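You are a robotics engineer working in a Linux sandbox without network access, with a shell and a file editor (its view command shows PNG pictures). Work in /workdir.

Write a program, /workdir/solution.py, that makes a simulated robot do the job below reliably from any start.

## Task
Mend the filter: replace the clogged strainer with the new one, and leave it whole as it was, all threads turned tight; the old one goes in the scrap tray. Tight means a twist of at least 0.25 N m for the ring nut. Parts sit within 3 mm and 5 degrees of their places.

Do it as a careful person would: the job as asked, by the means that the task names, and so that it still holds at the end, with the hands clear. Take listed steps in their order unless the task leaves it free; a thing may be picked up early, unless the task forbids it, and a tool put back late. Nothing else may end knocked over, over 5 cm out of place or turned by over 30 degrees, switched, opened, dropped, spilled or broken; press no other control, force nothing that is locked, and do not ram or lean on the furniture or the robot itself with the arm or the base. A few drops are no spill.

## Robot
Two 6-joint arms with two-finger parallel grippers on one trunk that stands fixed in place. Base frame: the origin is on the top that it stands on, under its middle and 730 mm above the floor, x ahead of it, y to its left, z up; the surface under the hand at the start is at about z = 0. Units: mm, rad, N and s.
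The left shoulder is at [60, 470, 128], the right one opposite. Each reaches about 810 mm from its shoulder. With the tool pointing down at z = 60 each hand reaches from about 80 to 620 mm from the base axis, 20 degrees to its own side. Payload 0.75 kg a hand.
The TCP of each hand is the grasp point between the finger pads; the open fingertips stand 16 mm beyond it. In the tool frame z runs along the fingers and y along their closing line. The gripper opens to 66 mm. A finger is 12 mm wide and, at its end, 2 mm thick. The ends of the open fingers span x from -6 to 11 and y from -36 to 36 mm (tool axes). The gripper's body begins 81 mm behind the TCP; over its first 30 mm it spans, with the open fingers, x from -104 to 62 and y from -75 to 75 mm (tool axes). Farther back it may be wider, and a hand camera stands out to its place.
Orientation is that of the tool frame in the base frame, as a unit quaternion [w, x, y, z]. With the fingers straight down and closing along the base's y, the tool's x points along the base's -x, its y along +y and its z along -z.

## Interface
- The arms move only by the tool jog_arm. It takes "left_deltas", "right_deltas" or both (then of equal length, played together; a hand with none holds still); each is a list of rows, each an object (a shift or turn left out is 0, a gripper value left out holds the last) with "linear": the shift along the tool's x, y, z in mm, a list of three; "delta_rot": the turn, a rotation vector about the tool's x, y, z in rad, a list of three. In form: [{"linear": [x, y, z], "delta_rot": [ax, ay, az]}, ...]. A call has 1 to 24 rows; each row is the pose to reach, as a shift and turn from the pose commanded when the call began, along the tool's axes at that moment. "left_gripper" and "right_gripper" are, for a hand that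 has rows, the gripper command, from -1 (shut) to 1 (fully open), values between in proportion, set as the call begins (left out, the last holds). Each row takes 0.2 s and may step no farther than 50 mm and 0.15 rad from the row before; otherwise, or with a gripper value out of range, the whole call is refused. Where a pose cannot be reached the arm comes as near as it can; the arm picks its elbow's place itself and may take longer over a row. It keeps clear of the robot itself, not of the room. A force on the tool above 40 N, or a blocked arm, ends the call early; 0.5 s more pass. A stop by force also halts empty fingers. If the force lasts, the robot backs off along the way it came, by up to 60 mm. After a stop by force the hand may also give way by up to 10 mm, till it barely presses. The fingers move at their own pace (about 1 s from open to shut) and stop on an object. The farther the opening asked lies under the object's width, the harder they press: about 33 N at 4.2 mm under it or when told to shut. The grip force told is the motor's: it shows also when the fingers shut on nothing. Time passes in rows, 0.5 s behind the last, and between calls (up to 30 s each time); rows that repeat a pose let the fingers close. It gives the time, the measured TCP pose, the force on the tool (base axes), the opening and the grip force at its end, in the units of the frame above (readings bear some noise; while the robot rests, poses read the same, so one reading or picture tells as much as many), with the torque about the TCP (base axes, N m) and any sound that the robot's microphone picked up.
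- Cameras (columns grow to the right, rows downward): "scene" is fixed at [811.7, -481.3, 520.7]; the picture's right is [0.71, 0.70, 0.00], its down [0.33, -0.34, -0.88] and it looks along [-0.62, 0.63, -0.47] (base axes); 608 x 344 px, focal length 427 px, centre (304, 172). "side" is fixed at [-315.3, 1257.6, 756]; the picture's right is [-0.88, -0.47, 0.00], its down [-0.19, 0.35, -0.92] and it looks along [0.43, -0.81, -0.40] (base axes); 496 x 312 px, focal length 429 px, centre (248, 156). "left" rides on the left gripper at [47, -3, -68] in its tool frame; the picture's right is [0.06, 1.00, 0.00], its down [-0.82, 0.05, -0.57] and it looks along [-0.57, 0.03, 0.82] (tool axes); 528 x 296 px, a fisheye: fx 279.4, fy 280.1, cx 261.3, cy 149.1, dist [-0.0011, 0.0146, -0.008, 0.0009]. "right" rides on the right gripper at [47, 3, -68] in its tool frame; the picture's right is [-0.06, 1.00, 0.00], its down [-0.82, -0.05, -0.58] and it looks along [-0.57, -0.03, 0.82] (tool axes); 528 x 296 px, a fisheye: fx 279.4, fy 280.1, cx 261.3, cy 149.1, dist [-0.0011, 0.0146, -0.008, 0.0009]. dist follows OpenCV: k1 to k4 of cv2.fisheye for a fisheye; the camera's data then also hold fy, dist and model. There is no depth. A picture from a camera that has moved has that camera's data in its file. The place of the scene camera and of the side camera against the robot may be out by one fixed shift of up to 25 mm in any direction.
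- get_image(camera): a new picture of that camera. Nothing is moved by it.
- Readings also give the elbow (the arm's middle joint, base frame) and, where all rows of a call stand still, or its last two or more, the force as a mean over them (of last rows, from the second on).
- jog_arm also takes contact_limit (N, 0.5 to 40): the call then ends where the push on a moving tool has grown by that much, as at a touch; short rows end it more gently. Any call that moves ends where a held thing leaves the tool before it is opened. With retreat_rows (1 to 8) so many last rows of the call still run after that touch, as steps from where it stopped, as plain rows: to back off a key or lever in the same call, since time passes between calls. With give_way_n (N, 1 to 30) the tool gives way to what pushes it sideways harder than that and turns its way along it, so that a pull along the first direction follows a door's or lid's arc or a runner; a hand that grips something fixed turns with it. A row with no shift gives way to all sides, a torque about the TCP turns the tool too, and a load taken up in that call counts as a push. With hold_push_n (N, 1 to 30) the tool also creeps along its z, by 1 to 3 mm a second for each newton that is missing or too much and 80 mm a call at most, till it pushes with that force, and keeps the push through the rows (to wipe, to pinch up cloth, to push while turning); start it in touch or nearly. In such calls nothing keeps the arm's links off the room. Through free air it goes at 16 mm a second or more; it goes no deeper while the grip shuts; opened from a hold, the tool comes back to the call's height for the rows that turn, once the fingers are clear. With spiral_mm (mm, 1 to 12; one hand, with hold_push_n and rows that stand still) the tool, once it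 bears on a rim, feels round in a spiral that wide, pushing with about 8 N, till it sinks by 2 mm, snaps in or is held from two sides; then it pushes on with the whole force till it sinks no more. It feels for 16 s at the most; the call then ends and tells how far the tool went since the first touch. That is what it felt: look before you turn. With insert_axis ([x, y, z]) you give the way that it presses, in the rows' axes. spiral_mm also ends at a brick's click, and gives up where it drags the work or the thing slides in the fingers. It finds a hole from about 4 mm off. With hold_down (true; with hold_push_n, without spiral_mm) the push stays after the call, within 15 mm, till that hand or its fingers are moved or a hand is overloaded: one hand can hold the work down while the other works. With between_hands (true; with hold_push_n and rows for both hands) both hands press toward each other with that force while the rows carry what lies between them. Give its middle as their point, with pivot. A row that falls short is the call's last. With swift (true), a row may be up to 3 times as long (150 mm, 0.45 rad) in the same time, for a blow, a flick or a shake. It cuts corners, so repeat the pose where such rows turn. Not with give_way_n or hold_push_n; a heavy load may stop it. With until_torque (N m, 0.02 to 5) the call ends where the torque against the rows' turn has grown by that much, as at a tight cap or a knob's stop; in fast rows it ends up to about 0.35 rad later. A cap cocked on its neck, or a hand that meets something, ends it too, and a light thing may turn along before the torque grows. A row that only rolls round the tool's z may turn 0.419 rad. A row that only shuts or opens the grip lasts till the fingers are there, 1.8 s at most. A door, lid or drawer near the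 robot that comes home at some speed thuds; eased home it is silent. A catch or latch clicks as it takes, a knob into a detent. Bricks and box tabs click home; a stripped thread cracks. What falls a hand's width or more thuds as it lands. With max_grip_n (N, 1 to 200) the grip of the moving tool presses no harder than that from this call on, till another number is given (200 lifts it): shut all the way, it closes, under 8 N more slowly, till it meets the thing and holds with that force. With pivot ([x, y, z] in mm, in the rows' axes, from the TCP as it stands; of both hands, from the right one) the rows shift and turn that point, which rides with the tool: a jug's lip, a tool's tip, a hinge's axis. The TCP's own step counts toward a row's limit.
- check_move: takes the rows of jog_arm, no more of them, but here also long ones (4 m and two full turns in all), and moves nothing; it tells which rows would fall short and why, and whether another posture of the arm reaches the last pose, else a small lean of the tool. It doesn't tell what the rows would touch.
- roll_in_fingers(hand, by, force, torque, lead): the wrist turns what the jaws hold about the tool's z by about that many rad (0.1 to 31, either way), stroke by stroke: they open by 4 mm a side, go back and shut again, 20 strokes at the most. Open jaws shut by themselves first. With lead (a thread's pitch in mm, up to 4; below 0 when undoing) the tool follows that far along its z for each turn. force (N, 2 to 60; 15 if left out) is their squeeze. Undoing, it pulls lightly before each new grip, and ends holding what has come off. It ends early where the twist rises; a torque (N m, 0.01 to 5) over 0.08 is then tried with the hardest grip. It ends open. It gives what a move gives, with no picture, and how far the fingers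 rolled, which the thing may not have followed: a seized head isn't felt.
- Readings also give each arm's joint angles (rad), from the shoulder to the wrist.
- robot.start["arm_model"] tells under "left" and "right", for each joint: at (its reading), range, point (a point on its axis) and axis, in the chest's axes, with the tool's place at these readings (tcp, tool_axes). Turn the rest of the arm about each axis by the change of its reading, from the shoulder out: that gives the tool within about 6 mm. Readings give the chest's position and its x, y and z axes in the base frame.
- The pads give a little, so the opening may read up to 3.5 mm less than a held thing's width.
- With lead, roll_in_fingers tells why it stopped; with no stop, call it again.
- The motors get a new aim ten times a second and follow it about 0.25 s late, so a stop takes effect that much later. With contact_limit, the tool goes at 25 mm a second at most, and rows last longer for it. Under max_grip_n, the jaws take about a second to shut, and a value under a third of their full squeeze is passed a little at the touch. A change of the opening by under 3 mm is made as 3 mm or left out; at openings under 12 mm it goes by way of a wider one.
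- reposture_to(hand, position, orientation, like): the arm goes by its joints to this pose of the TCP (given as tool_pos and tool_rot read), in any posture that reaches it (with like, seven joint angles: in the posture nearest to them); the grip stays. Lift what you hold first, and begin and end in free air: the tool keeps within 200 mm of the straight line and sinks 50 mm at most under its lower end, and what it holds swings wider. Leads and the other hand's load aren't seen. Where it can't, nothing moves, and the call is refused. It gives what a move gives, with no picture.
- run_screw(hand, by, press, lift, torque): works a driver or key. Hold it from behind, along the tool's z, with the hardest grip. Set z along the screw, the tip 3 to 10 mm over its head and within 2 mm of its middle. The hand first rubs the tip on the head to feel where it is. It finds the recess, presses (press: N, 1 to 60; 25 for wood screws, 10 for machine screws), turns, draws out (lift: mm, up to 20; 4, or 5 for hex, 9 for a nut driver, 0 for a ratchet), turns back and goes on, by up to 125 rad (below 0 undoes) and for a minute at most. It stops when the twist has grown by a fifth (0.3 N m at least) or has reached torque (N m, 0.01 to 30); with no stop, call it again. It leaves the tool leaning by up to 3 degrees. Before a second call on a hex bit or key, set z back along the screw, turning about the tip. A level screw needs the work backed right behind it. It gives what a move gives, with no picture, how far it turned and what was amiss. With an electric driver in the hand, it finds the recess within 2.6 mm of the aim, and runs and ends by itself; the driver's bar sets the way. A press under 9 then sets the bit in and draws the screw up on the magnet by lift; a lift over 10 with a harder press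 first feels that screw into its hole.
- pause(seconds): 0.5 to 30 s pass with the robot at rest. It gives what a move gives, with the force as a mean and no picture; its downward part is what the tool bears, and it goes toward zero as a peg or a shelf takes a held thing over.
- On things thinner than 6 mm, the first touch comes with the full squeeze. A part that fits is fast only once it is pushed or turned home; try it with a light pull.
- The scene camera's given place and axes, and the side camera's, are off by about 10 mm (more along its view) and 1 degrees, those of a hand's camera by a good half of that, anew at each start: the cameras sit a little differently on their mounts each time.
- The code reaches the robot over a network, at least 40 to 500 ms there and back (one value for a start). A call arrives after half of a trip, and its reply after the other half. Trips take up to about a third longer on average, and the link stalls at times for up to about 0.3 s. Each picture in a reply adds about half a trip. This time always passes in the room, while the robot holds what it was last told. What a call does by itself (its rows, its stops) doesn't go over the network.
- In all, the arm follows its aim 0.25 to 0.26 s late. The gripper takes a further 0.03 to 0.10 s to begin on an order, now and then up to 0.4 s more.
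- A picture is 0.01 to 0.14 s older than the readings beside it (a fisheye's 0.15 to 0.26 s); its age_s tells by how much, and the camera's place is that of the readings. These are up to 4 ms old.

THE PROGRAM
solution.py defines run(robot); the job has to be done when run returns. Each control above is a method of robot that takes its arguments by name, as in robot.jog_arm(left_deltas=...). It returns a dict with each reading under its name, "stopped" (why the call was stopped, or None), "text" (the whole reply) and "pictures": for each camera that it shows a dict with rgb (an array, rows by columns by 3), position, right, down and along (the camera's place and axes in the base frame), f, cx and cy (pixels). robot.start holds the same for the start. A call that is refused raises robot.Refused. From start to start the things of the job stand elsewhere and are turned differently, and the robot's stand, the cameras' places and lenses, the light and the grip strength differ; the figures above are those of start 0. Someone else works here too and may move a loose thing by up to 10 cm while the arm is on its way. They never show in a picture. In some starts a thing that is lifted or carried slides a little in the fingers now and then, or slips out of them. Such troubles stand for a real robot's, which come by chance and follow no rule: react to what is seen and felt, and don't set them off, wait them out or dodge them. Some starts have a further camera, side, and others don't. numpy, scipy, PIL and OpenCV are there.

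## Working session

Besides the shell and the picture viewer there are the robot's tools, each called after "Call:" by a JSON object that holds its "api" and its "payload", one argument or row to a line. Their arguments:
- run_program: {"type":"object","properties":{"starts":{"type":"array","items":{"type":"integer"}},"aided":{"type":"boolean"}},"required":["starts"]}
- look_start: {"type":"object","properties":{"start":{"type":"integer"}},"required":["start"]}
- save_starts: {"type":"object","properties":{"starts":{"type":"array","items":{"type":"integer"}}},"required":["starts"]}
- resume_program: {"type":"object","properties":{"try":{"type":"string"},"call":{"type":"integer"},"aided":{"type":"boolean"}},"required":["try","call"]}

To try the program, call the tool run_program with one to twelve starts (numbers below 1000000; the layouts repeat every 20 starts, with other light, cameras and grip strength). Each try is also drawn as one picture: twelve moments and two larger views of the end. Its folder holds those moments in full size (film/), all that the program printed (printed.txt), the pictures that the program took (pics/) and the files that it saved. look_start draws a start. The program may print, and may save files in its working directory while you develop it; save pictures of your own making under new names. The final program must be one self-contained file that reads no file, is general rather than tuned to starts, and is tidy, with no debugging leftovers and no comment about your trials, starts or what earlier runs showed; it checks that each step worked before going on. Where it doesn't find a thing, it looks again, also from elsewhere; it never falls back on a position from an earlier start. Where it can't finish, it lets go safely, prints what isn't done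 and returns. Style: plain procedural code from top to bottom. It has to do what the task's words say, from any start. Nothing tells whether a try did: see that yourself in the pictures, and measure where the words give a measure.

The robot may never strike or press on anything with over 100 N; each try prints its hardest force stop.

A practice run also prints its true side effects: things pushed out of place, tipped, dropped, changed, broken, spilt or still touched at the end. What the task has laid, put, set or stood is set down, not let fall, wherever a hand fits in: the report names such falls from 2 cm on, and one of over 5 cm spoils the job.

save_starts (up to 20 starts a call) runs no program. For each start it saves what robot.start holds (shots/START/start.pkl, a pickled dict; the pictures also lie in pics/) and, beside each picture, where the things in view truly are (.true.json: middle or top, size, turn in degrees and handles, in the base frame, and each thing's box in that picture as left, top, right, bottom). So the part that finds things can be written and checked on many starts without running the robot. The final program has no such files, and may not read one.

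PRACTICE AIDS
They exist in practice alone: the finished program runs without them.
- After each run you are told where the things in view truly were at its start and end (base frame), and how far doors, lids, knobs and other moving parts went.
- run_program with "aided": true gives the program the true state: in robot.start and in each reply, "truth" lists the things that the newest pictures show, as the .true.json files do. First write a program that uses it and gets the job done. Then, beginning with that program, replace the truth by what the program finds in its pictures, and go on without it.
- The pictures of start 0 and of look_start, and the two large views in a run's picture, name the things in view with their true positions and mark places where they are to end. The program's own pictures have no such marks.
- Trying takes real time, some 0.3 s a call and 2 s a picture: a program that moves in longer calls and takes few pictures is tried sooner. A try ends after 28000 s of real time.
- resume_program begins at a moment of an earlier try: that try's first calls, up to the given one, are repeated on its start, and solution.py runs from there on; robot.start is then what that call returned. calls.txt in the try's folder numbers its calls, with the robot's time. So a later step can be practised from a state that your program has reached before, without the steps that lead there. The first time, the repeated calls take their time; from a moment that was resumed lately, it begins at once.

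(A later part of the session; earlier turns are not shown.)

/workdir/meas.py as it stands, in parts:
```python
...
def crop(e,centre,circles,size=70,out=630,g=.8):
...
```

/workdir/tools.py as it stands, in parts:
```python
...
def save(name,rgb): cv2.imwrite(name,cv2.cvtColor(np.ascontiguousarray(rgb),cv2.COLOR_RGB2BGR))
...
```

Call:
{"api": "run_program", "payload": {
  "starts": [116,117,118,119,120,121,122,123,2004,2005,2006,2007]
}}

```text
start 116: the program ran to its end; ended at 822 s after 469 calls; force stops 0; side effects: none; picture: runs/033_start116/film.png
truly, at the start (base frame, mm): strainer middle [339.0, 51.0, 40.0], turned -77.0 degrees; swirl cap middle [325.0, -80.0, 132.0], turned -90.0 degrees; filter bowl middle [325.0, -80.0, 109.0], turned -90.0 degrees; ring nut middle [325.0, -80.0, 67.0], turned -90.0 degrees; clogged strainer middle [325.0, -80.0, 101.0], turned -90.0 degrees; scrap tray top [365.0, -295.0, 16.0], turned -90.0 degrees; scrap tray middle [365.0, -295.0, 26.0], turned -90.0 degrees; filter head middle [325.0, -80.0, 49.0], turned -90.0 degrees; water filter job board middle [305.0, -80.0, 10.0], turned -90.0 degrees; leaflet middle [587.0, -67.0, 133.0], turned -90.0 degrees
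truly, at the end (base frame, mm): strainer middle [325.0, -80.0, 101.0], turned -78.0 degrees; swirl cap middle [326.0, -79.0, 132.0], turned -94.0 degrees; filter bowl middle [325.0, -80.0, 109.0], turned -88.0 degrees; ring nut middle [325.0, -80.0, 67.0], turned -108.0 degrees; clogged strainer middle [366.0, -294.0, 44.0], turned -115.0 degrees; scrap tray top [365.0, -295.0, 16.0], turned -90.0 degrees; scrap tray middle [365.0, -295.0, 26.0], turned -90.0 degrees; filter head middle [325.0, -80.0, 49.0], turned -90.0 degrees; water filter job board middle [305.0, -80.0, 10.0], turned -90.0 degrees
The ring nut is on its seat, tightened with 0.65 N m.

start 117: the program ran to its end; ended at 601 s after 462 calls; force stops 0; side effects: none; picture: runs/033_start117/film.png
truly, at the start (base frame, mm): strainer middle [362.0, 46.0, 40.0], turned -165.0 degrees; swirl cap middle [275.0, 20.0, 132.0], turned -90.0 degrees; filter bowl middle [275.0, 20.0, 109.0], turned -90.0 degrees; ring nut middle [275.0, 20.0, 67.0], turned -90.0 degrees; clogged strainer middle [275.0, 20.0, 101.0], turned -90.0 degrees; scrap tray top [315.0, -195.0, 16.0], turned -90.0 degrees; scrap tray middle [315.0, -195.0, 26.0], turned -90.0 degrees; filter head middle [275.0, 20.0, 49.0], turned -90.0 degrees; water filter job board middle [255.0, 20.0, 10.0], turned -90.0 degrees; leaflet middle [541.0, 25.0, 133.0], turned -90.0 degrees
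truly, at the end (base frame, mm): strainer middle [276.0, 19.0, 101.0], turned -154.0 degrees; swirl cap middle [276.0, 19.0, 132.0], turned -88.0 degrees; filter bowl middle [275.0, 20.0, 109.0], turned -89.0 degrees; ring nut middle [275.0, 20.0, 67.0], turned -76.0 degrees; clogged strainer middle [316.0, -193.0, 44.0], turned -110.0 degrees; scrap tray top [315.0, -195.0, 16.0], turned -90.0 degrees; scrap tray middle [315.0, -195.0, 26.0], turned -90.0 degrees; filter head middle [275.0, 20.0, 49.0], turned -90.0 degrees; water filter job board middle [255.0, 20.0, 10.0], turned -90.0 degrees
The ring nut is on its seat, tightened with 0.65 N m.

start 118: the program ran to its end; ended at 644 s after 478 calls; force stops 0; side effects: none; picture: runs/033_start118/film.png
truly, at the start (base frame, mm): strainer middle [363.0, 287.0, 40.0], turned -174.0 degrees; swirl cap middle [375.0, 70.0, 132.0], turned -90.0 degrees; filter bowl middle [375.0, 70.0, 109.0], turned -90.0 degrees; ring nut middle [375.0, 70.0, 67.0], turned -90.0 degrees; clogged strainer middle [375.0, 70.0, 101.0], turned -90.0 degrees; scrap tray top [415.0, -145.0, 16.0], turned -90.0 degrees; scrap tray middle [415.0, -145.0, 26.0], turned -90.0 degrees; filter head middle [375.0, 70.0, 49.0], turned -90.0 degrees; water filter job board middle [355.0, 70.0, 10.0], turned -90.0 degrees; leaflet middle [637.0, 70.0, 133.0], turned -90.0 degrees
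truly, at the end (base frame, mm): strainer middle [375.0, 70.0, 101.0], turned 166.0 degrees; swirl cap middle [375.0, 69.0, 132.0], turned -88.0 degrees; filter bowl middle [375.0, 71.0, 109.0], turned -92.0 degrees; ring nut middle [375.0, 70.0, 67.0], turned -134.0 degrees; clogged strainer middle [414.0, -145.0, 44.0], turned -90.0 degrees; scrap tray top [415.0, -145.0, 16.0], turned -90.0 degrees; scrap tray middle [415.0, -145.0, 26.0], turned -90.0 degrees; filter head middle [375.0, 70.0, 49.0], turned -90.0 degrees; water filter job board middle [355.0, 70.0, 10.0], turned -90.0 degrees
The ring nut is on its seat, tightened with 0.64 N m.

start 119: the program ran to its end; ended at 742 s after 454 calls; force stops 0; side effects: none; picture: runs/033_start119/film.png
truly, at the start (base frame, mm): strainer middle [324.0, 131.0, 40.0], turned -177.0 degrees; swirl cap middle [375.0, -30.0, 132.0], turned -90.0 degrees; filter bowl middle [375.0, -30.0, 109.0], turned -90.0 degrees; ring nut middle [375.0, -30.0, 67.0], turned -90.0 degrees; clogged strainer middle [375.0, -30.0, 101.0], turned -90.0 degrees; scrap tray top [415.0, -245.0, 16.0], turned -90.0 degrees; scrap tray middle [415.0, -245.0, 26.0], turned -90.0 degrees; filter head middle [375.0, -30.0, 49.0], turned -90.0 degrees; water filter job board middle [355.0, -30.0, 10.0], turned -90.0 degrees; leaflet middle [639.0, -36.0, 133.0], turned -90.0 degrees
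truly, at the end (base frame, mm): strainer middle [375.0, -30.0, 101.0], turned 177.0 degrees; swirl cap middle [375.0, -30.0, 132.0], turned -90.0 degrees; filter bowl middle [375.0, -30.0, 109.0], turned -85.0 degrees; ring nut middle [375.0, -31.0, 67.0], turned -111.0 degrees; clogged strainer middle [417.0, -245.0, 44.0], turned -111.0 degrees; scrap tray top [415.0, -245.0, 16.0], turned -90.0 degrees; scrap tray middle [415.0, -245.0, 26.0], turned -90.0 degrees; filter head middle [375.0, -31.0, 49.0], turned -90.0 degrees; water filter job board middle [355.0, -30.0, 10.0], turned -90.0 degrees
The ring nut is on its seat, tightened with 0.63 N m.

start 120: the program ran to its end; ended at 606 s after 490 calls; force stops 0; side effects: none; picture: runs/033_start120/film.png
truly, at the start (base frame, mm): strainer middle [297.0, 187.0, 40.0], turned -54.0 degrees; swirl cap middle [375.0, 20.0, 132.0], turned -90.0 degrees; filter bowl middle [375.0, 20.0, 109.0], turned -90.0 degrees; ring nut middle [375.0, 20.0, 67.0], turned -90.0 degrees; clogged strainer middle [375.0, 20.0, 101.0], turned -90.0 degrees; scrap tray top [415.0, -195.0, 16.0], turned -90.0 degrees; scrap tray middle [415.0, -195.0, 26.0], turned -90.0 degrees; filter head middle [375.0, 20.0, 49.0], turned -90.0 degrees; water filter job board middle [355.0, 20.0, 10.0], turned -90.0 degrees; leaflet middle [637.0, 20.0, 133.0], turned -90.0 degrees
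truly, at the end (base frame, mm): strainer middle [376.0, 19.0, 101.0], turned -60.0 degrees; swirl cap middle [376.0, 19.0, 132.0], turned -87.0 degrees; filter bowl middle [375.0, 19.0, 109.0], turned -116.0 degrees; ring nut middle [376.0, 19.0, 67.0], turned -108.0 degrees; clogged strainer middle [417.0, -195.0, 44.0], turned -109.0 degrees; scrap tray top [415.0, -195.0, 16.0], turned -90.0 degrees; scrap tray middle [415.0, -195.0, 26.0], turned -90.0 degrees; filter head middle [376.0, 19.0, 49.0], turned -90.0 degrees; water filter job board middle [355.0, 20.0, 10.0], turned -90.0 degrees
The ring nut is on its seat, tightened with 0.69 N m.

start 121: the program ran to its end; ended at 684 s after 473 calls; force stops 0; side effects: none; picture: runs/033_start121/film.png
truly, at the start (base frame, mm): strainer middle [368.0, -5.0, 40.0], turned -143.0 degrees; swirl cap middle [275.0, -30.0, 132.0], turned -90.0 degrees; filter bowl middle [275.0, -30.0, 109.0], turned -90.0 degrees; ring nut middle [275.0, -30.0, 67.0], turned -90.0 degrees; clogged strainer middle [275.0, -30.0, 101.0], turned -90.0 degrees; scrap tray top [315.0, -245.0, 16.0], turned -90.0 degrees; filter head middle [275.0, -30.0, 49.0], turned -90.0 degrees; water filter job board middle [255.0, -30.0, 10.0], turned -90.0 degrees; scrap tray middle [315.0, -245.0, 26.0], turned -90.0 degrees; leaflet middle [537.0, -30.0, 133.0], turned -90.0 degrees
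truly, at the end (base frame, mm): strainer middle [276.0, -30.0, 101.0], turned -133.0 degrees; swirl cap middle [276.0, -29.0, 132.0], turned -90.0 degrees; filter bowl middle [275.0, -30.0, 109.0], turned -91.0 degrees; ring nut middle [275.0, -30.0, 67.0], turned -96.0 degrees; clogged strainer middle [318.0, -244.0, 44.0], turned -113.0 degrees; scrap tray top [315.0, -245.0, 16.0], turned -90.0 degrees; scrap tray middle [315.0, -245.0, 26.0], turned -90.0 degrees; filter head middle [275.0, -30.0, 49.0], turned -90.0 degrees; water filter job board middle [255.0, -30.0, 10.0], turned -90.0 degrees
The ring nut is on its seat, tightened with 0.64 N m.

start 122: the program ran to its end; ended at 673 s after 449 calls; force stops 0; side effects: none; picture: runs/033_start122/film.png
truly, at the start (base frame, mm): strainer middle [296.0, 11.0, 40.0], turned -52.0 degrees; swirl cap middle [375.0, 70.0, 132.0], turned -90.0 degrees; filter bowl middle [375.0, 70.0, 109.0], turned -90.0 degrees; ring nut middle [375.0, 70.0, 67.0], turned -90.0 degrees; clogged strainer middle [375.0, 70.0, 101.0], turned -90.0 degrees; scrap tray top [415.0, -145.0, 16.0], turned -90.0 degrees; filter head middle [375.0, 70.0, 49.0], turned -90.0 degrees; scrap tray middle [415.0, -145.0, 26.0], turned -90.0 degrees; water filter job board middle [355.0, 70.0, 10.0], turned -90.0 degrees; leaflet middle [637.0, 70.0, 133.0], turned -90.0 degrees
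truly, at the end (base frame, mm): strainer middle [375.0, 70.0, 101.0], turned -40.0 degrees; swirl cap middle [376.0, 70.0, 132.0], turned -89.0 degrees; filter bowl middle [374.0, 71.0, 109.0], turned -95.0 degrees; ring nut middle [375.0, 71.0, 67.0], turned -87.0 degrees; clogged strainer middle [416.0, -145.0, 44.0], turned -90.0 degrees; scrap tray top [415.0, -145.0, 16.0], turned -90.0 degrees; scrap tray middle [415.0, -145.0, 26.0], turned -90.0 degrees; filter head middle [375.0, 71.0, 49.0], turned -90.0 degrees; water filter job board middle [355.0, 70.0, 10.0], turned -90.0 degrees
The ring nut is on its seat, tightened with 0.61 N m.

start 123: the program ran to its end; ended at 583 s after 476 calls; force stops 0; side effects: none; picture: runs/033_start123/film.png
truly, at the start (base frame, mm): strainer middle [299.0, 14.0, 40.0], turned -103.0 degrees; swirl cap middle [375.0, 70.0, 132.0], turned -90.0 degrees; filter bowl middle [375.0, 70.0, 109.0], turned -90.0 degrees; ring nut middle [375.0, 70.0, 67.0], turned -90.0 degrees; clogged strainer middle [375.0, 70.0, 101.0], turned -90.0 degrees; scrap tray top [415.0, -145.0, 16.0], turned -90.0 degrees; filter head middle [375.0, 70.0, 49.0], turned -90.0 degrees; scrap tray middle [415.0, -145.0, 26.0], turned -90.0 degrees; water filter job board middle [355.0, 70.0, 10.0], turned -90.0 degrees; leaflet middle [637.0, 70.0, 133.0], turned -90.0 degrees
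truly, at the end (base frame, mm): strainer middle [375.0, 71.0, 101.0], turned -93.0 degrees; swirl cap middle [376.0, 70.0, 132.0], turned -76.0 degrees; filter bowl middle [375.0, 71.0, 109.0], turned -93.0 degrees; ring nut middle [375.0, 70.0, 67.0], turned -101.0 degrees; clogged strainer middle [416.0, -143.0, 44.0], turned -90.0 degrees; scrap tray top [415.0, -145.0, 16.0], turned -90.0 degrees; scrap tray middle [415.0, -145.0, 26.0], turned -90.0 degrees; filter head middle [375.0, 70.0, 49.0], turned -90.0 degrees; water filter job board middle [355.0, 70.0, 10.0], turned -90.0 degrees
The ring nut is on its seat, tightened with 0.58 N m.

start 2004: the program ran to its end; ended at 679 s after 438 calls; force stops 0; side effects: none; picture: runs/033_start2004/film.png
truly, at the start (base frame, mm): strainer middle [230.0, 219.0, 40.0], turned -7.0 degrees; swirl cap middle [275.0, 20.0, 132.0], turned -90.0 degrees; filter bowl middle [275.0, 20.0, 109.0], turned -90.0 degrees; ring nut middle [275.0, 20.0, 67.0], turned -90.0 degrees; clogged strainer middle [275.0, 20.0, 101.0], turned -90.0 degrees; scrap tray top [315.0, -195.0, 16.0], turned -90.0 degrees; filter head middle [275.0, 20.0, 49.0], turned -90.0 degrees; scrap tray middle [315.0, -195.0, 26.0], turned -90.0 degrees; leaflet middle [537.0, 20.0, 133.0], turned -90.0 degrees; water filter job board middle [255.0, 20.0, 10.0], turned -90.0 degrees
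truly, at the end (base frame, mm): strainer middle [275.0, 19.0, 101.0], turned -16.0 degrees; swirl cap middle [275.0, 19.0, 132.0], turned -107.0 degrees; filter bowl middle [275.0, 20.0, 109.0], turned -89.0 degrees; ring nut middle [275.0, 20.0, 67.0], turned -90.0 degrees; clogged strainer middle [316.0, -194.0, 44.0], turned -111.0 degrees; scrap tray top [315.0, -195.0, 16.0], turned -90.0 degrees; scrap tray middle [315.0, -195.0, 26.0], turned -90.0 degrees; filter head middle [275.0, 20.0, 49.0], turned -90.0 degrees; water filter job board middle [255.0, 20.0, 10.0], turned -90.0 degrees
The ring nut is on its seat, tightened with 0.57 N m.

start 2005: the program ran to its end; ended at 592 s after 465 calls; force stops 0; side effects: none; picture: runs/033_start2005/film.png
truly, at the start (base frame, mm): strainer middle [242.0, 124.0, 40.0], turned -46.0 degrees; swirl cap middle [275.0, -30.0, 132.0], turned -90.0 degrees; filter bowl middle [275.0, -30.0, 109.0], turned -90.0 degrees; ring nut middle [275.0, -30.0, 67.0], turned -90.0 degrees; clogged strainer middle [275.0, -30.0, 101.0], turned -90.0 degrees; scrap tray top [315.0, -245.0, 16.0], turned -90.0 degrees; scrap tray middle [315.0, -245.0, 26.0], turned -90.0 degrees; filter head middle [275.0, -30.0, 49.0], turned -90.0 degrees; water filter job board middle [255.0, -30.0, 10.0], turned -90.0 degrees; leaflet middle [543.0, -20.0, 133.0], turned -90.0 degrees
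truly, at the end (base frame, mm): strainer middle [275.0, -31.0, 101.0], turned -51.0 degrees; swirl cap middle [275.0, -30.0, 132.0], turned -90.0 degrees; filter bowl middle [274.0, -31.0, 109.0], turned -92.0 degrees; ring nut middle [274.0, -31.0, 67.0], turned -124.0 degrees; clogged strainer middle [316.0, -245.0, 44.0], turned -124.0 degrees; scrap tray top [315.0, -245.0, 16.0], turned -90.0 degrees; scrap tray middle [315.0, -245.0, 26.0], turned -90.0 degrees; filter head middle [274.0, -31.0, 49.0], turned -90.0 degrees; water filter job board middle [255.0, -30.0, 10.0], turned -90.0 degrees
The ring nut is on its seat, tightened with 0.61 N m.

start 2006: the program ran to its end; ended at 714 s after 445 calls; force stops 0; side effects: none; picture: runs/033_start2006/film.png
truly, at the start (base frame, mm): strainer middle [364.0, 204.0, 40.0], turned -144.0 degrees; swirl cap middle [325.0, 20.0, 132.0], turned -90.0 degrees; filter bowl middle [325.0, 20.0, 109.0], turned -90.0 degrees; ring nut middle [325.0, 20.0, 67.0], turned -90.0 degrees; clogged strainer middle [325.0, 20.0, 101.0], turned -90.0 degrees; scrap tray top [365.0, -195.0, 16.0], turned -90.0 degrees; filter head middle [325.0, 20.0, 49.0], turned -90.0 degrees; water filter job board middle [305.0, 20.0, 10.0], turned -90.0 degrees; scrap tray middle [365.0, -195.0, 26.0], turned -90.0 degrees; leaflet middle [587.0, 20.0, 133.0], turned -90.0 degrees
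truly, at the end (base frame, mm): strainer middle [325.0, 20.0, 101.0], turned -165.0 degrees; swirl cap middle [325.0, 19.0, 132.0], turned -91.0 degrees; filter bowl middle [324.0, 20.0, 109.0], turned -92.0 degrees; ring nut middle [325.0, 20.0, 67.0], turned -116.0 degrees; clogged strainer middle [367.0, -194.0, 44.0], turned -110.0 degrees; scrap tray top [365.0, -195.0, 16.0], turned -90.0 degrees; scrap tray middle [365.0, -195.0, 26.0], turned -90.0 degrees; filter head middle [325.0, 20.0, 49.0], turned -90.0 degrees; water filter job board middle [305.0, 20.0, 10.0], turned -90.0 degrees
The ring nut is on its seat, tightened with 0.64 N m.

start 2007: the program ran to its end; ended at 623 s after 463 calls; force stops 0; side effects: none; picture: runs/033_start2007/film.png
truly, at the start (base frame, mm): strainer middle [397.0, 154.0, 40.0], turned 137.0 degrees; swirl cap middle [375.0, 20.0, 132.0], turned -90.0 degrees; filter bowl middle [375.0, 20.0, 109.0], turned -90.0 degrees; ring nut middle [375.0, 20.0, 67.0], turned -90.0 degrees; clogged strainer middle [375.0, 20.0, 101.0], turned -90.0 degrees; scrap tray top [415.0, -195.0, 16.0], turned -90.0 degrees; filter head middle [375.0, 20.0, 49.0], turned -90.0 degrees; water filter job board middle [355.0, 20.0, 10.0], turned -90.0 degrees; scrap tray middle [415.0, -195.0, 26.0], turned -90.0 degrees; leaflet middle [637.0, 20.0, 133.0], turned -90.0 degrees
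truly, at the end (base frame, mm): strainer middle [375.0, 20.0, 101.0], turned 125.0 degrees; swirl cap middle [375.0, 19.0, 132.0], turned -126.0 degrees; filter bowl middle [375.0, 21.0, 109.0], turned -91.0 degrees; ring nut middle [375.0, 20.0, 67.0], turned -112.0 degrees; clogged strainer middle [416.0, -194.0, 44.0], turned -109.0 degrees; scrap tray top [415.0, -195.0, 16.0], turned -90.0 degrees; scrap tray middle [415.0, -195.0, 26.0], turned -90.0 degrees; filter head middle [375.0, 20.0, 49.0], turned -90.0 degrees; water filter job board middle [355.0, 20.0, 10.0], turned -90.0 degrees
The ring nut is on its seat, tightened with 0.59 N m.
```

```bash
cd /workdir && cp solution.py final_v2.py && python3 - <<'EOF'
import glob, numpy as np, cv2
from PIL import Image
out=[]
for run in ('033_start2007','033_start120','033_start116'):
    best=[]
    for f in sorted(glob.glob(f'runs/{run}/pics/*.png')):
        if 'scene' in f or 'side' in f: continue
        im=np.array(Image.open(f).convert('RGB')).astype(int)
        m=((im[...,2]-im[...,0]>60)&(im[...,2]-im[...,1]>25)).astype(np.uint8)
        n,lab,st,c=cv2.connectedComponentsWithStats(m)
        if n>1:
            k=1+st[1:,4].argmax()
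            if 150<c[k][0]<380: best.append((st[k,4],f,c[k]))
    best.sort(key=lambda t:-t[0])
    row=[]
    for a,f,c in best[:8:2]:
        im=Image.open(f).convert('RGB'); x,y=int(c[0]),int(c[1])
        row.append(np.array(im.crop((x-60,y-60,x+60,y+60)).resize((300,300),Image.LANCZOS)))
    out.append(np.hstack(row))
Image.fromarray(np.vstack(out)).save('cap_closeups.png')
EOF
```

```text
(no output)
```

View /workdir/cap_closeups.png

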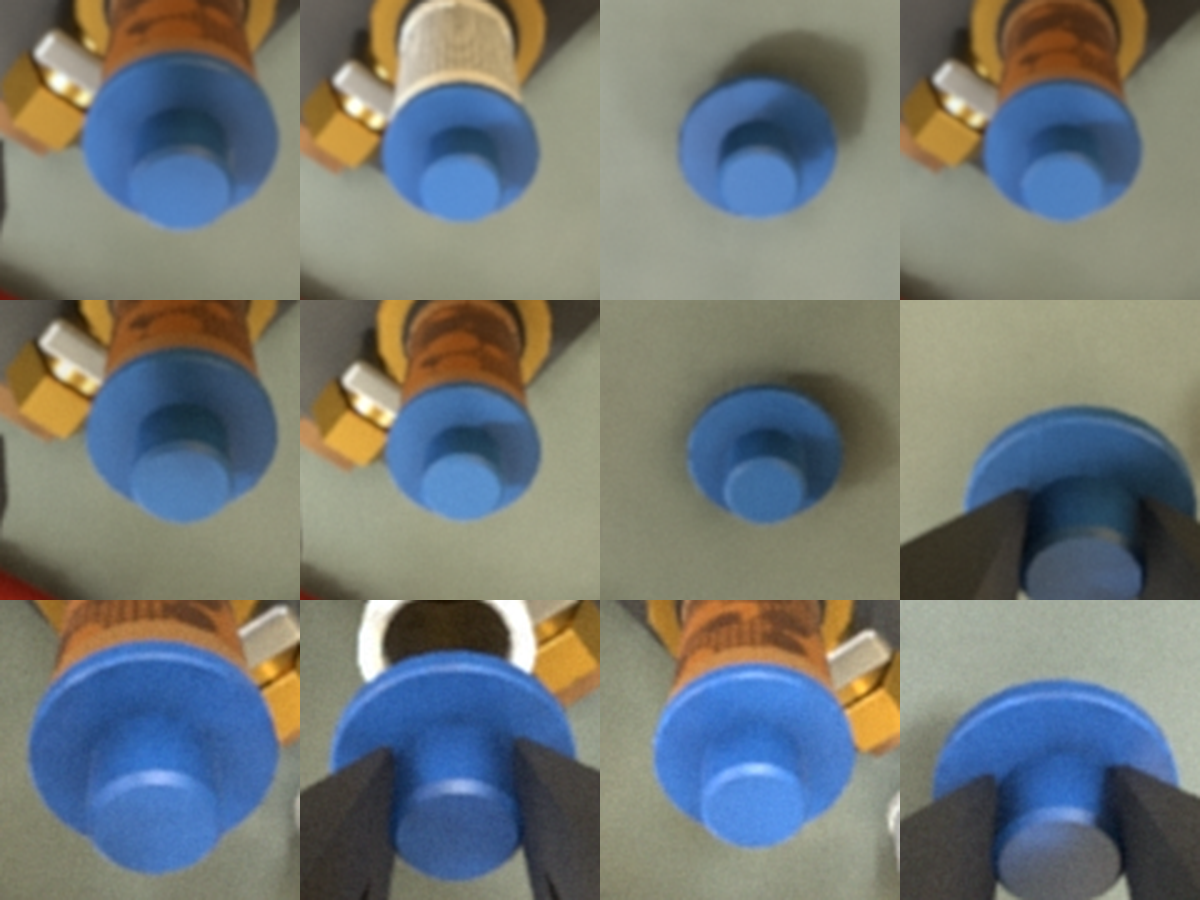

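Call:
{"api": "run_program", "payload": {
  "starts": [3008,3009,3010,3011,3012,3013,3014,3015,70000,70001,70017,70018]
}}

```text
start 3008: the program ran to its end; ended at 583 s after 445 calls; force stops 0; side effects: none; picture: runs/034_start3008/film.png
truly, at the start (base frame, mm): strainer middle [324.0, 172.0, 40.0], turned -21.0 degrees; swirl cap middle [375.0, 20.0, 132.0], turned -90.0 degrees; filter bowl middle [375.0, 20.0, 109.0], turned -90.0 degrees; ring nut middle [375.0, 20.0, 67.0], turned -90.0 degrees; clogged strainer middle [375.0, 20.0, 101.0], turned -90.0 degrees; scrap tray top [415.0, -195.0, 16.0], turned -90.0 degrees; filter head middle [375.0, 20.0, 49.0], turned -90.0 degrees; scrap tray middle [415.0, -195.0, 26.0], turned -90.0 degrees; water filter job board middle [355.0, 20.0, 10.0], turned -90.0 degrees; leaflet middle [640.0, -1.0, 133.0], turned -91.0 degrees
truly, at the end (base frame, mm): strainer middle [375.0, 20.0, 101.0], turned -28.0 degrees; swirl cap middle [375.0, 20.0, 132.0], turned -89.0 degrees; filter bowl middle [375.0, 20.0, 109.0], turned -93.0 degrees; ring nut middle [375.0, 20.0, 67.0], turned -110.0 degrees; clogged strainer middle [416.0, -193.0, 44.0], turned -108.0 degrees; scrap tray top [415.0, -195.0, 16.0], turned -90.0 degrees; scrap tray middle [415.0, -195.0, 26.0], turned -90.0 degrees; filter head middle [375.0, 20.0, 49.0], turned -90.0 degrees
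The ring nut is on its seat, tightened with 0.56 N m.

start 3009: the program ran to its end; ended at 658 s after 464 calls; force stops 0; side effects: none; picture: runs/034_start3009/film.png
truly, at the start (base frame, mm): strainer middle [307.0, 85.0, 40.0], turned -106.0 degrees; swirl cap middle [275.0, -30.0, 132.0], turned -90.0 degrees; filter bowl middle [275.0, -30.0, 109.0], turned -90.0 degrees; ring nut middle [275.0, -30.0, 67.0], turned -90.0 degrees; clogged strainer middle [275.0, -30.0, 101.0], turned -90.0 degrees; scrap tray top [315.0, -245.0, 16.0], turned -90.0 degrees; scrap tray middle [315.0, -245.0, 26.0], turned -90.0 degrees; filter head middle [275.0, -30.0, 49.0], turned -90.0 degrees; water filter job board middle [255.0, -30.0, 10.0], turned -90.0 degrees; leaflet middle [537.0, -30.0, 133.0], turned -90.0 degrees
truly, at the end (base frame, mm): strainer middle [275.0, -29.0, 101.0], turned -115.0 degrees; swirl cap middle [275.0, -29.0, 132.0], turned -90.0 degrees; filter bowl middle [275.0, -30.0, 109.0], turned -90.0 degrees; ring nut middle [275.0, -30.0, 67.0], turned -101.0 degrees; clogged strainer middle [317.0, -243.0, 44.0], turned -113.0 degrees; scrap tray top [315.0, -245.0, 16.0], turned -90.0 degrees; scrap tray middle [315.0, -245.0, 26.0], turned -90.0 degrees; filter head middle [275.0, -30.0, 49.0], turned -90.0 degrees; water filter job board middle [255.0, -30.0, 10.0], turned -90.0 degrees
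The ring nut is on its seat, tightened with 0.55 N m.

start 3010: the program ran to its end; ended at 614 s after 477 calls; force stops 0; side effects: none; picture: runs/034_start3010/film.png
truly, at the start (base frame, mm): strainer middle [198.0, 169.0, 40.0], turned -135.0 degrees; swirl cap middle [275.0, 20.0, 132.0], turned -90.0 degrees; filter bowl middle [275.0, 20.0, 109.0], turned -90.0 degrees; ring nut middle [275.0, 20.0, 67.0], turned -90.0 degrees; clogged strainer middle [275.0, 20.0, 101.0], turned -90.0 degrees; scrap tray top [315.0, -195.0, 16.0], turned -90.0 degrees; scrap tray middle [315.0, -195.0, 26.0], turned -90.0 degrees; filter head middle [275.0, 20.0, 49.0], turned -90.0 degrees; water filter job board middle [255.0, 20.0, 10.0], turned -90.0 degrees; leaflet middle [537.0, 20.0, 133.0], turned -90.0 degrees
truly, at the end (base frame, mm): strainer middle [276.0, 19.0, 101.0], turned -135.0 degrees; swirl cap middle [276.0, 19.0, 132.0], turned -94.0 degrees; filter bowl middle [276.0, 20.0, 109.0], turned -86.0 degrees; ring nut middle [275.0, 20.0, 67.0], turned -116.0 degrees; clogged strainer middle [316.0, -194.0, 44.0], turned -111.0 degrees; scrap tray top [315.0, -195.0, 16.0], turned -90.0 degrees; scrap tray middle [315.0, -195.0, 26.0], turned -90.0 degrees; filter head middle [275.0, 20.0, 49.0], turned -90.0 degrees; water filter job board middle [255.0, 20.0, 10.0], turned -90.0 degrees
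The ring nut is on its seat, tightened with 0.64 N m.

start 3011: the program ran to its end; ended at 660 s after 468 calls; force stops 0; side effects: none; picture: runs/034_start3011/film.png
truly, at the start (base frame, mm): strainer middle [465.0, -91.0, 40.0], turned -34.0 degrees; swirl cap middle [375.0, -80.0, 132.0], turned -90.0 degrees; filter bowl middle [375.0, -80.0, 109.0], turned -90.0 degrees; ring nut middle [375.0, -80.0, 67.0], turned -90.0 degrees; clogged strainer middle [375.0, -80.0, 101.0], turned -90.0 degrees; scrap tray top [415.0, -295.0, 16.0], turned -90.0 degrees; scrap tray middle [415.0, -295.0, 26.0], turned -90.0 degrees; filter head middle [375.0, -80.0, 49.0], turned -90.0 degrees; water filter job board middle [355.0, -80.0, 10.0], turned -90.0 degrees; leaflet middle [637.0, -80.0, 133.0], turned -90.0 degrees
truly, at the end (base frame, mm): strainer middle [375.0, -80.0, 101.0], turned -26.0 degrees; swirl cap middle [376.0, -79.0, 132.0], turned -93.0 degrees; filter bowl middle [375.0, -80.0, 109.0], turned -87.0 degrees; ring nut middle [375.0, -80.0, 67.0], turned -109.0 degrees; clogged strainer middle [416.0, -295.0, 44.0], turned -112.0 degrees; scrap tray top [415.0, -295.0, 16.0], turned -90.0 degrees; scrap tray middle [415.0, -295.0, 26.0], turned -90.0 degrees; filter head middle [375.0, -80.0, 49.0], turned -90.0 degrees; water filter job board middle [355.0, -80.0, 10.0], turned -90.0 degrees
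The ring nut is on its seat, tightened with 0.59 N m.

start 3012: the program ran to its end; ended at 563 s after 442 calls; force stops 0; side effects: none; picture: runs/034_start3012/film.png
truly, at the start (base frame, mm): strainer middle [409.0, 159.0, 40.0], turned 155.0 degrees; swirl cap middle [325.0, 70.0, 132.0], turned -90.0 degrees; filter bowl middle [325.0, 70.0, 109.0], turned -90.0 degrees; ring nut middle [325.0, 70.0, 67.0], turned -90.0 degrees; clogged strainer middle [325.0, 70.0, 101.0], turned -90.0 degrees; scrap tray top [365.0, -145.0, 16.0], turned -90.0 degrees; filter head middle [325.0, 70.0, 49.0], turned -90.0 degrees; scrap tray middle [365.0, -145.0, 26.0], turned -90.0 degrees; water filter job board middle [305.0, 70.0, 10.0], turned -90.0 degrees; leaflet middle [587.0, 70.0, 133.0], turned -90.0 degrees
truly, at the end (base frame, mm): strainer middle [325.0, 69.0, 101.0], turned 140.0 degrees; swirl cap middle [325.0, 68.0, 132.0], turned -91.0 degrees; filter bowl middle [325.0, 70.0, 109.0], turned -91.0 degrees; ring nut middle [325.0, 70.0, 67.0], turned -109.0 degrees; clogged strainer middle [367.0, -143.0, 44.0], turned -90.0 degrees; scrap tray top [365.0, -145.0, 16.0], turned -90.0 degrees; scrap tray middle [365.0, -145.0, 26.0], turned -90.0 degrees; filter head middle [325.0, 70.0, 49.0], turned -90.0 degrees; water filter job board middle [305.0, 70.0, 10.0], turned -90.0 degrees
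The ring nut is on its seat, tightened with 0.68 N m.

start 3013: the program ran to its end; ended at 678 s after 460 calls; force stops 0; side effects: none; picture: runs/034_start3013/film.png
truly, at the start (base frame, mm): strainer middle [338.0, 242.0, 40.0], turned -152.0 degrees; swirl cap middle [275.0, 20.0, 132.0], turned -90.0 degrees; filter bowl middle [275.0, 20.0, 109.0], turned -90.0 degrees; ring nut middle [275.0, 20.0, 67.0], turned -90.0 degrees; clogged strainer middle [275.0, 20.0, 101.0], turned -90.0 degrees; scrap tray top [315.0, -195.0, 16.0], turned -90.0 degrees; scrap tray middle [315.0, -195.0, 26.0], turned -90.0 degrees; filter head middle [275.0, 20.0, 49.0], turned -90.0 degrees; water filter job board middle [255.0, 20.0, 10.0], turned -90.0 degrees; leaflet middle [537.0, 20.0, 133.0], turned -90.0 degrees
truly, at the end (base frame, mm): strainer middle [275.0, 19.0, 101.0], turned -170.0 degrees; swirl cap middle [276.0, 19.0, 132.0], turned -90.0 degrees; filter bowl middle [275.0, 19.0, 109.0], turned -90.0 degrees; ring nut middle [275.0, 20.0, 67.0], turned -89.0 degrees; clogged strainer middle [318.0, -195.0, 44.0], turned -115.0 degrees; scrap tray top [315.0, -195.0, 16.0], turned -90.0 degrees; scrap tray middle [315.0, -195.0, 26.0], turned -90.0 degrees; filter head middle [275.0, 20.0, 49.0], turned -90.0 degrees; water filter job board middle [255.0, 20.0, 10.0], turned -90.0 degrees
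The ring nut is on its seat, tightened with 0.58 N m.

start 3014: the program ran to its end; ended at 612 s after 469 calls; force stops 0; side effects: none; picture: runs/034_start3014/film.png
truly, at the start (base frame, mm): strainer middle [457.0, 68.0, 40.0], turned -71.0 degrees; swirl cap middle [375.0, 70.0, 132.0], turned -90.0 degrees; filter bowl middle [375.0, 70.0, 109.0], turned -90.0 degrees; ring nut middle [375.0, 70.0, 67.0], turned -90.0 degrees; clogged strainer middle [375.0, 70.0, 101.0], turned -90.0 degrees; scrap tray top [415.0, -145.0, 16.0], turned -90.0 degrees; filter head middle [375.0, 70.0, 49.0], turned -90.0 degrees; scrap tray middle [415.0, -145.0, 26.0], turned -90.0 degrees; water filter job board middle [355.0, 70.0, 10.0], turned -90.0 degrees; leaflet middle [637.0, 70.0, 133.0], turned -90.0 degrees
truly, at the end (base frame, mm): strainer middle [375.0, 70.0, 101.0], turned -77.0 degrees; swirl cap middle [375.0, 69.0, 132.0], turned -68.0 degrees; filter bowl middle [375.0, 70.0, 109.0], turned -91.0 degrees; ring nut middle [375.0, 70.0, 67.0], turned -94.0 degrees; clogged strainer middle [417.0, -141.0, 44.0], turned -105.0 degrees; scrap tray top [415.0, -145.0, 16.0], turned -90.0 degrees; scrap tray middle [415.0, -145.0, 26.0], turned -90.0 degrees; filter head middle [375.0, 70.0, 49.0], turned -90.0 degrees; water filter job board middle [355.0, 70.0, 10.0], turned -90.0 degrees
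The ring nut is on its seat, tightened with 0.59 N m.

start 3015: the program ran to its end; ended at 665 s after 464 calls; force stops 0; side effects: none; picture: runs/034_start3015/film.png
truly, at the start (base frame, mm): strainer middle [321.0, 186.0, 40.0], turned 142.0 degrees; swirl cap middle [275.0, -30.0, 132.0], turned -90.0 degrees; filter bowl middle [275.0, -30.0, 109.0], turned -90.0 degrees; ring nut middle [275.0, -30.0, 67.0], turned -90.0 degrees; clogged strainer middle [275.0, -30.0, 101.0], turned -90.0 degrees; scrap tray top [315.0, -245.0, 16.0], turned -90.0 degrees; filter head middle [275.0, -30.0, 49.0], turned -90.0 degrees; scrap tray middle [315.0, -245.0, 26.0], turned -90.0 degrees; water filter job board middle [255.0, -30.0, 10.0], turned -90.0 degrees; leaflet middle [541.0, -37.0, 133.0], turned -91.0 degrees
truly, at the end (base frame, mm): strainer middle [276.0, -30.0, 101.0], turned 127.0 degrees; swirl cap middle [276.0, -30.0, 132.0], turned -90.0 degrees; filter bowl middle [275.0, -30.0, 109.0], turned -91.0 degrees; ring nut middle [275.0, -30.0, 67.0], turned -115.0 degrees; clogged strainer middle [317.0, -244.0, 44.0], turned -116.0 degrees; scrap tray top [315.0, -245.0, 16.0], turned -90.0 degrees; scrap tray middle [315.0, -245.0, 26.0], turned -90.0 degrees; filter head middle [275.0, -30.0, 49.0], turned -90.0 degrees; water filter job board middle [255.0, -30.0, 10.0], turned -90.0 degrees
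The ring nut is on its seat, tightened with 0.56 N m.

start 70000: the program ran to its end; ended at 584 s after 436 calls; force stops 0; side effects: none; picture: runs/034_start70000/film.png
truly, at the start (base frame, mm): strainer middle [297.0, 187.0, 40.0], turned -54.0 degrees; swirl cap middle [375.0, 20.0, 132.0], turned -90.0 degrees; filter bowl middle [375.0, 20.0, 109.0], turned -90.0 degrees; ring nut middle [375.0, 20.0, 67.0], turned -90.0 degrees; clogged strainer middle [375.0, 20.0, 101.0], turned -90.0 degrees; scrap tray top [415.0, -195.0, 16.0], turned -90.0 degrees; filter head middle [375.0, 20.0, 49.0], turned -90.0 degrees; water filter job board middle [355.0, 20.0, 10.0], turned -90.0 degrees; scrap tray middle [415.0, -195.0, 26.0], turned -90.0 degrees; leaflet middle [637.0, 20.0, 133.0], turned -90.0 degrees
truly, at the end (base frame, mm): strainer middle [376.0, 20.0, 101.0], turned -60.0 degrees; swirl cap middle [376.0, 19.0, 132.0], turned -90.0 degrees; filter bowl middle [375.0, 20.0, 109.0], turned -87.0 degrees; ring nut middle [375.0, 20.0, 67.0], turned -103.0 degrees; clogged strainer middle [415.0, -195.0, 44.0], turned -101.0 degrees; scrap tray top [415.0, -195.0, 16.0], turned -90.0 degrees; scrap tray middle [415.0, -195.0, 26.0], turned -90.0 degrees; filter head middle [375.0, 20.0, 49.0], turned -90.0 degrees; water filter job board middle [355.0, 20.0, 10.0], turned -90.0 degrees
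The ring nut is on its seat, tightened with 0.63 N m.

start 70001: the program ran to its end; ended at 554 s after 441 calls; force stops 0; side effects: none; picture: runs/034_start70001/film.png
truly, at the start (base frame, mm): strainer middle [368.0, -5.0, 40.0], turned -143.0 degrees; swirl cap middle [275.0, -30.0, 132.0], turned -90.0 degrees; filter bowl middle [275.0, -30.0, 109.0], turned -90.0 degrees; ring nut middle [275.0, -30.0, 67.0], turned -90.0 degrees; clogged strainer middle [275.0, -30.0, 101.0], turned -90.0 degrees; scrap tray top [315.0, -245.0, 16.0], turned -90.0 degrees; filter head middle [275.0, -30.0, 49.0], turned -90.0 degrees; scrap tray middle [315.0, -245.0, 26.0], turned -90.0 degrees; water filter job board middle [255.0, -30.0, 10.0], turned -90.0 degrees; leaflet middle [537.0, -30.0, 133.0], turned -90.0 degrees
truly, at the end (base frame, mm): strainer middle [275.0, -30.0, 101.0], turned -142.0 degrees; swirl cap middle [275.0, -30.0, 132.0], turned -95.0 degrees; filter bowl middle [275.0, -30.0, 109.0], turned -103.0 degrees; ring nut middle [275.0, -30.0, 67.0], turned -153.0 degrees; clogged strainer middle [317.0, -245.0, 44.0], turned -113.0 degrees; scrap tray top [315.0, -245.0, 16.0], turned -90.0 degrees; scrap tray middle [315.0, -245.0, 26.0], turned -90.0 degrees; filter head middle [275.0, -30.0, 49.0], turned -90.0 degrees; water filter job board middle [255.0, -30.0, 10.0], turned -90.0 degrees
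The ring nut is on its seat, tightened with 0.55 N m.

start 70017: the program ran to its end; ended at 599 s after 446 calls; force stops 0; side effects: none; picture: runs/034_start70017/film.png
truly, at the start (base frame, mm): strainer middle [362.0, 46.0, 40.0], turned -165.0 degrees; swirl cap middle [275.0, 20.0, 132.0], turned -90.0 degrees; filter bowl middle [275.0, 20.0, 109.0], turned -90.0 degrees; ring nut middle [275.0, 20.0, 67.0], turned -90.0 degrees; clogged strainer middle [275.0, 20.0, 101.0], turned -90.0 degrees; scrap tray top [315.0, -195.0, 16.0], turned -90.0 degrees; filter head middle [275.0, 20.0, 49.0], turned -90.0 degrees; water filter job board middle [255.0, 20.0, 10.0], turned -90.0 degrees; leaflet middle [541.0, 25.0, 133.0], turned -90.0 degrees; scrap tray middle [315.0, -195.0, 26.0], turned -90.0 degrees
truly, at the end (base frame, mm): strainer middle [275.0, 20.0, 101.0], turned -175.0 degrees; swirl cap middle [275.0, 19.0, 132.0], turned -91.0 degrees; filter bowl middle [275.0, 21.0, 109.0], turned -89.0 degrees; ring nut middle [275.0, 21.0, 67.0], turned -82.0 degrees; clogged strainer middle [316.0, -195.0, 44.0], turned -111.0 degrees; scrap tray top [315.0, -195.0, 16.0], turned -90.0 degrees; scrap tray middle [315.0, -195.0, 26.0], turned -90.0 degrees; filter head middle [275.0, 21.0, 49.0], turned -90.0 degrees; water filter job board middle [255.0, 20.0, 10.0], turned -90.0 degrees
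The ring nut is on its seat, tightened with 0.66 N m.

start 70018: the program ran to its end; ended at 618 s after 462 calls; force stops 0; side effects: none; picture: runs/034_start70018/film.png
truly, at the start (base frame, mm): strainer middle [363.0, 287.0, 40.0], turned -174.0 degrees; swirl cap middle [375.0, 70.0, 132.0], turned -90.0 degrees; filter bowl middle [375.0, 70.0, 109.0], turned -90.0 degrees; ring nut middle [375.0, 70.0, 67.0], turned -90.0 degrees; clogged strainer middle [375.0, 70.0, 101.0], turned -90.0 degrees; scrap tray top [415.0, -145.0, 16.0], turned -90.0 degrees; filter head middle [375.0, 70.0, 49.0], turned -90.0 degrees; scrap tray middle [415.0, -145.0, 26.0], turned -90.0 degrees; water filter job board middle [355.0, 70.0, 10.0], turned -90.0 degrees; leaflet middle [637.0, 70.0, 133.0], turned -90.0 degrees
truly, at the end (base frame, mm): strainer middle [375.0, 70.0, 101.0], turned 169.0 degrees; swirl cap middle [375.0, 70.0, 132.0], turned -88.0 degrees; filter bowl middle [374.0, 70.0, 109.0], turned -91.0 degrees; ring nut middle [375.0, 70.0, 67.0], turned -123.0 degrees; clogged strainer middle [415.0, -144.0, 44.0], turned -90.0 degrees; scrap tray top [415.0, -145.0, 16.0], turned -90.0 degrees; scrap tray middle [415.0, -145.0, 26.0], turned -90.0 degrees; filter head middle [375.0, 70.0, 49.0], turned -90.0 degrees; water filter job board middle [355.0, 70.0, 10.0], turned -90.0 degrees
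The ring nut is on its seat, tightened with 0.63 N m.
```

```bash
cd /workdir && for d in runs/032_* runs/033_* runs/034_*; do echo "$d pics $(ls $d/pics | grep -c png) images $(grep -c get_image $d/calls.txt) repost $(grep -c reposture $d/calls.txt) calls $(wc -l < $d/calls.txt)"; done
```

```text
runs/032_start104 pics 55 images 51 repost 2 calls 468
runs/032_start105 pics 55 images 51 repost 2 calls 501
runs/032_start106 pics 58 images 54 repost 2 calls 445
runs/032_start107 pics 55 images 51 repost 2 calls 444
runs/032_start108 pics 60 images 56 repost 3 calls 478
runs/032_start109 pics 55 images 51 repost 2 calls 453
runs/032_start110 pics 67 images 63 repost 2 calls 488
runs/032_start111 pics 55 images 51 repost 2 calls 438
runs/032_start112 pics 56 images 52 repost 2 calls 456
runs/032_start113 pics 55 images 51 repost 2 calls 450
runs/032_start114 pics 56 images 52 repost 2 calls 456
runs/032_start115 pics 55 images 51 repost 2 calls 454
runs/033_start116 pics 58 images 54 repost 2 calls 469
runs/033_start117 pics 58 images 54 repost 2 calls 462
runs/033_start118 pics 55 images 51 repost 2 calls 478
runs/033_start119 pics 55 images 51 repost 2 calls 454
runs/033_start120 pics 58 images 54 repost 2 calls 490
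runs/033_start121 pics 55 images 51 repost 2 calls 473
runs/033_start122 pics 59 images 55 repost 2 calls 449
runs/033_start123 pics 57 images 53 repost 2 calls 476
runs/033_start2004 pics 55 images 51 repost 2 calls 438
runs/033_start2005 pics 58 images 54 repost 2 calls 465
runs/033_start2006 pics 55 images 51 repost 2 calls 445
runs/033_start2007 pics 55 images 51 repost 2 calls 463
runs/034_start3008 pics 55 images 51 repost 2 calls 445
runs/034_start3009 pics 55 images 51 repost 2 calls 464
runs/034_start3010 pics 55 images 51 repost 2 calls 477
runs/034_start3011 pics 55 images 51 repost 2 calls 468
runs/034_start3012 pics 56 images 52 repost 2 calls 442
runs/034_start3013 pics 58 images 54 repost 2 calls 460
runs/034_start3014 pics 60 images 56 repost 2 calls 469
runs/034_start3015 pics 55 images 51 repost 2 calls 464
runs/034_start70000 pics 55 images 51 repost 2 calls 436
runs/034_start70001 pics 58 images 54 repost 2 calls 441
runs/034_start70017 pics 55 images 51 repost 2 calls 446
runs/034_start70018 pics 55 images 51 repost 2 calls 462
```

```bash
cd /workdir && python3 - <<'EOF'
import glob, numpy as np
from PIL import Image, ImageDraw
def sheet(run):
    fs=[f for f in sorted(glob.glob(f'runs/{run}/pics/*.png')) if not f.split('/')[-1].startswith('000')]
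    W,H=198,111; cols=8; rows=(len(fs)+cols-1)//cols
    S=Image.new('RGB',(W*cols,H*rows))
    for i,f in enumerate(fs):
        im=Image.open(f).convert('RGB').resize((W,H),Image.LANCZOS); ImageDraw.Draw(im).text((2,2),f'{i} '+f.split('/')[-1][:-4],fill=(255,255,0))
        S.paste(im,((i%cols)*W,(i//cols)*H))
    S.save(f'sheet_{run}.png')
for run in ('034_start3014','033_start122'): sheet(run)
# where in the sequence do extra pictures fall: number of calls between pictures
for run in ('034_start70018','034_start3014','033_start122','033_start116','033_start117','033_start120','033_start2005','034_start3013','034_start70001','033_start123','034_start3012'):
    n=[int(l.split()[0]) for l in open(f'runs/{run}/calls.txt') if 'get_image' in l]
    print(run[9:],' '.join(map(str,np.diff([0]+n))))
EOF
```

```text
70018 5 2 2 4 2 2 2 3 2 2 2 55 2 2 4 24 2 12 2 2 4 10 3 12 4 2 12 12 2 13 3 2 10 7 2 17 2 2 3 7 3 20 2 2 3 7 2 33 2 2 121
3014 5 2 2 3 2 2 2 3 2 2 2 58 2 2 4 22 2 12 2 2 4 7 2 2 2 12 11 2 13 4 2 9 14 2 12 4 2 4 7 2 17 2 2 3 6 2 15 2 2 3 8 2 25 2 2 123
122 5 2 2 3 2 2 2 3 2 2 2 2 2 2 2 51 2 2 8 23 2 14 2 2 3 12 2 12 4 2 8 14 2 12 4 2 4 9 2 16 2 2 4 8 2 18 2 2 5 8 2 28 2 2 110
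116 6 2 2 4 2 2 2 3 2 3 2 57 2 2 7 23 2 13 2 2 4 10 2 12 2 2 8 13 2 13 3 4 2 4 2 3 7 2 26 2 2 12 7 2 17 2 2 8 7 2 25 2 2 115
117 5 2 2 3 2 2 2 3 2 2 3 55 2 2 11 20 2 12 2 2 8 8 2 12 4 2 4 13 2 12 4 2 2 5 2 8 7 2 14 5 2 6 8 2 23 2 2 8 8 2 24 2 2 114
120 5 2 2 3 2 2 2 3 2 2 2 61 2 2 3 22 2 12 2 2 7 8 2 13 4 2 4 13 2 13 3 2 3 8 2 18 2 2 3 7 2 15 2 2 5 7 2 26 2 5 122 2 2 40
2005 5 2 2 3 2 2 2 3 2 3 2 61 2 2 7 24 2 12 2 2 3 10 2 12 2 2 3 13 2 15 3 2 5 7 2 16 5 2 3 7 2 16 2 2 3 8 2 25 2 2 121 2 3 14
3013 5 2 2 3 2 2 2 3 2 2 2 55 2 2 8 24 2 12 2 2 5 10 2 12 4 2 6 12 2 13 3 2 2 2 2 3 7 2 25 2 2 6 8 2 20 2 2 4 8 2 24 2 2 119
70001 5 2 2 4 2 2 2 3 2 4 2 56 2 2 3 24 2 12 2 2 4 13 2 12 2 2 4 12 2 13 2 2 3 8 2 16 2 2 2 2 2 3 7 2 16 2 2 4 7 2 27 2 2 120
123 5 2 2 3 2 2 2 3 2 2 2 2 2 58 2 2 9 27 2 12 2 2 10 12 2 13 4 2 4 10 2 14 4 2 6 6 2 15 2 2 4 6 2 16 2 2 9 8 2 28 2 4 129
3012 5 2 2 2 3 2 2 2 3 2 2 2 56 2 2 11 23 2 12 2 2 5 10 2 13 5 2 3 11 2 12 3 2 3 7 2 17 2 2 5 7 2 16 2 2 7 8 2 26 2 2 114
```

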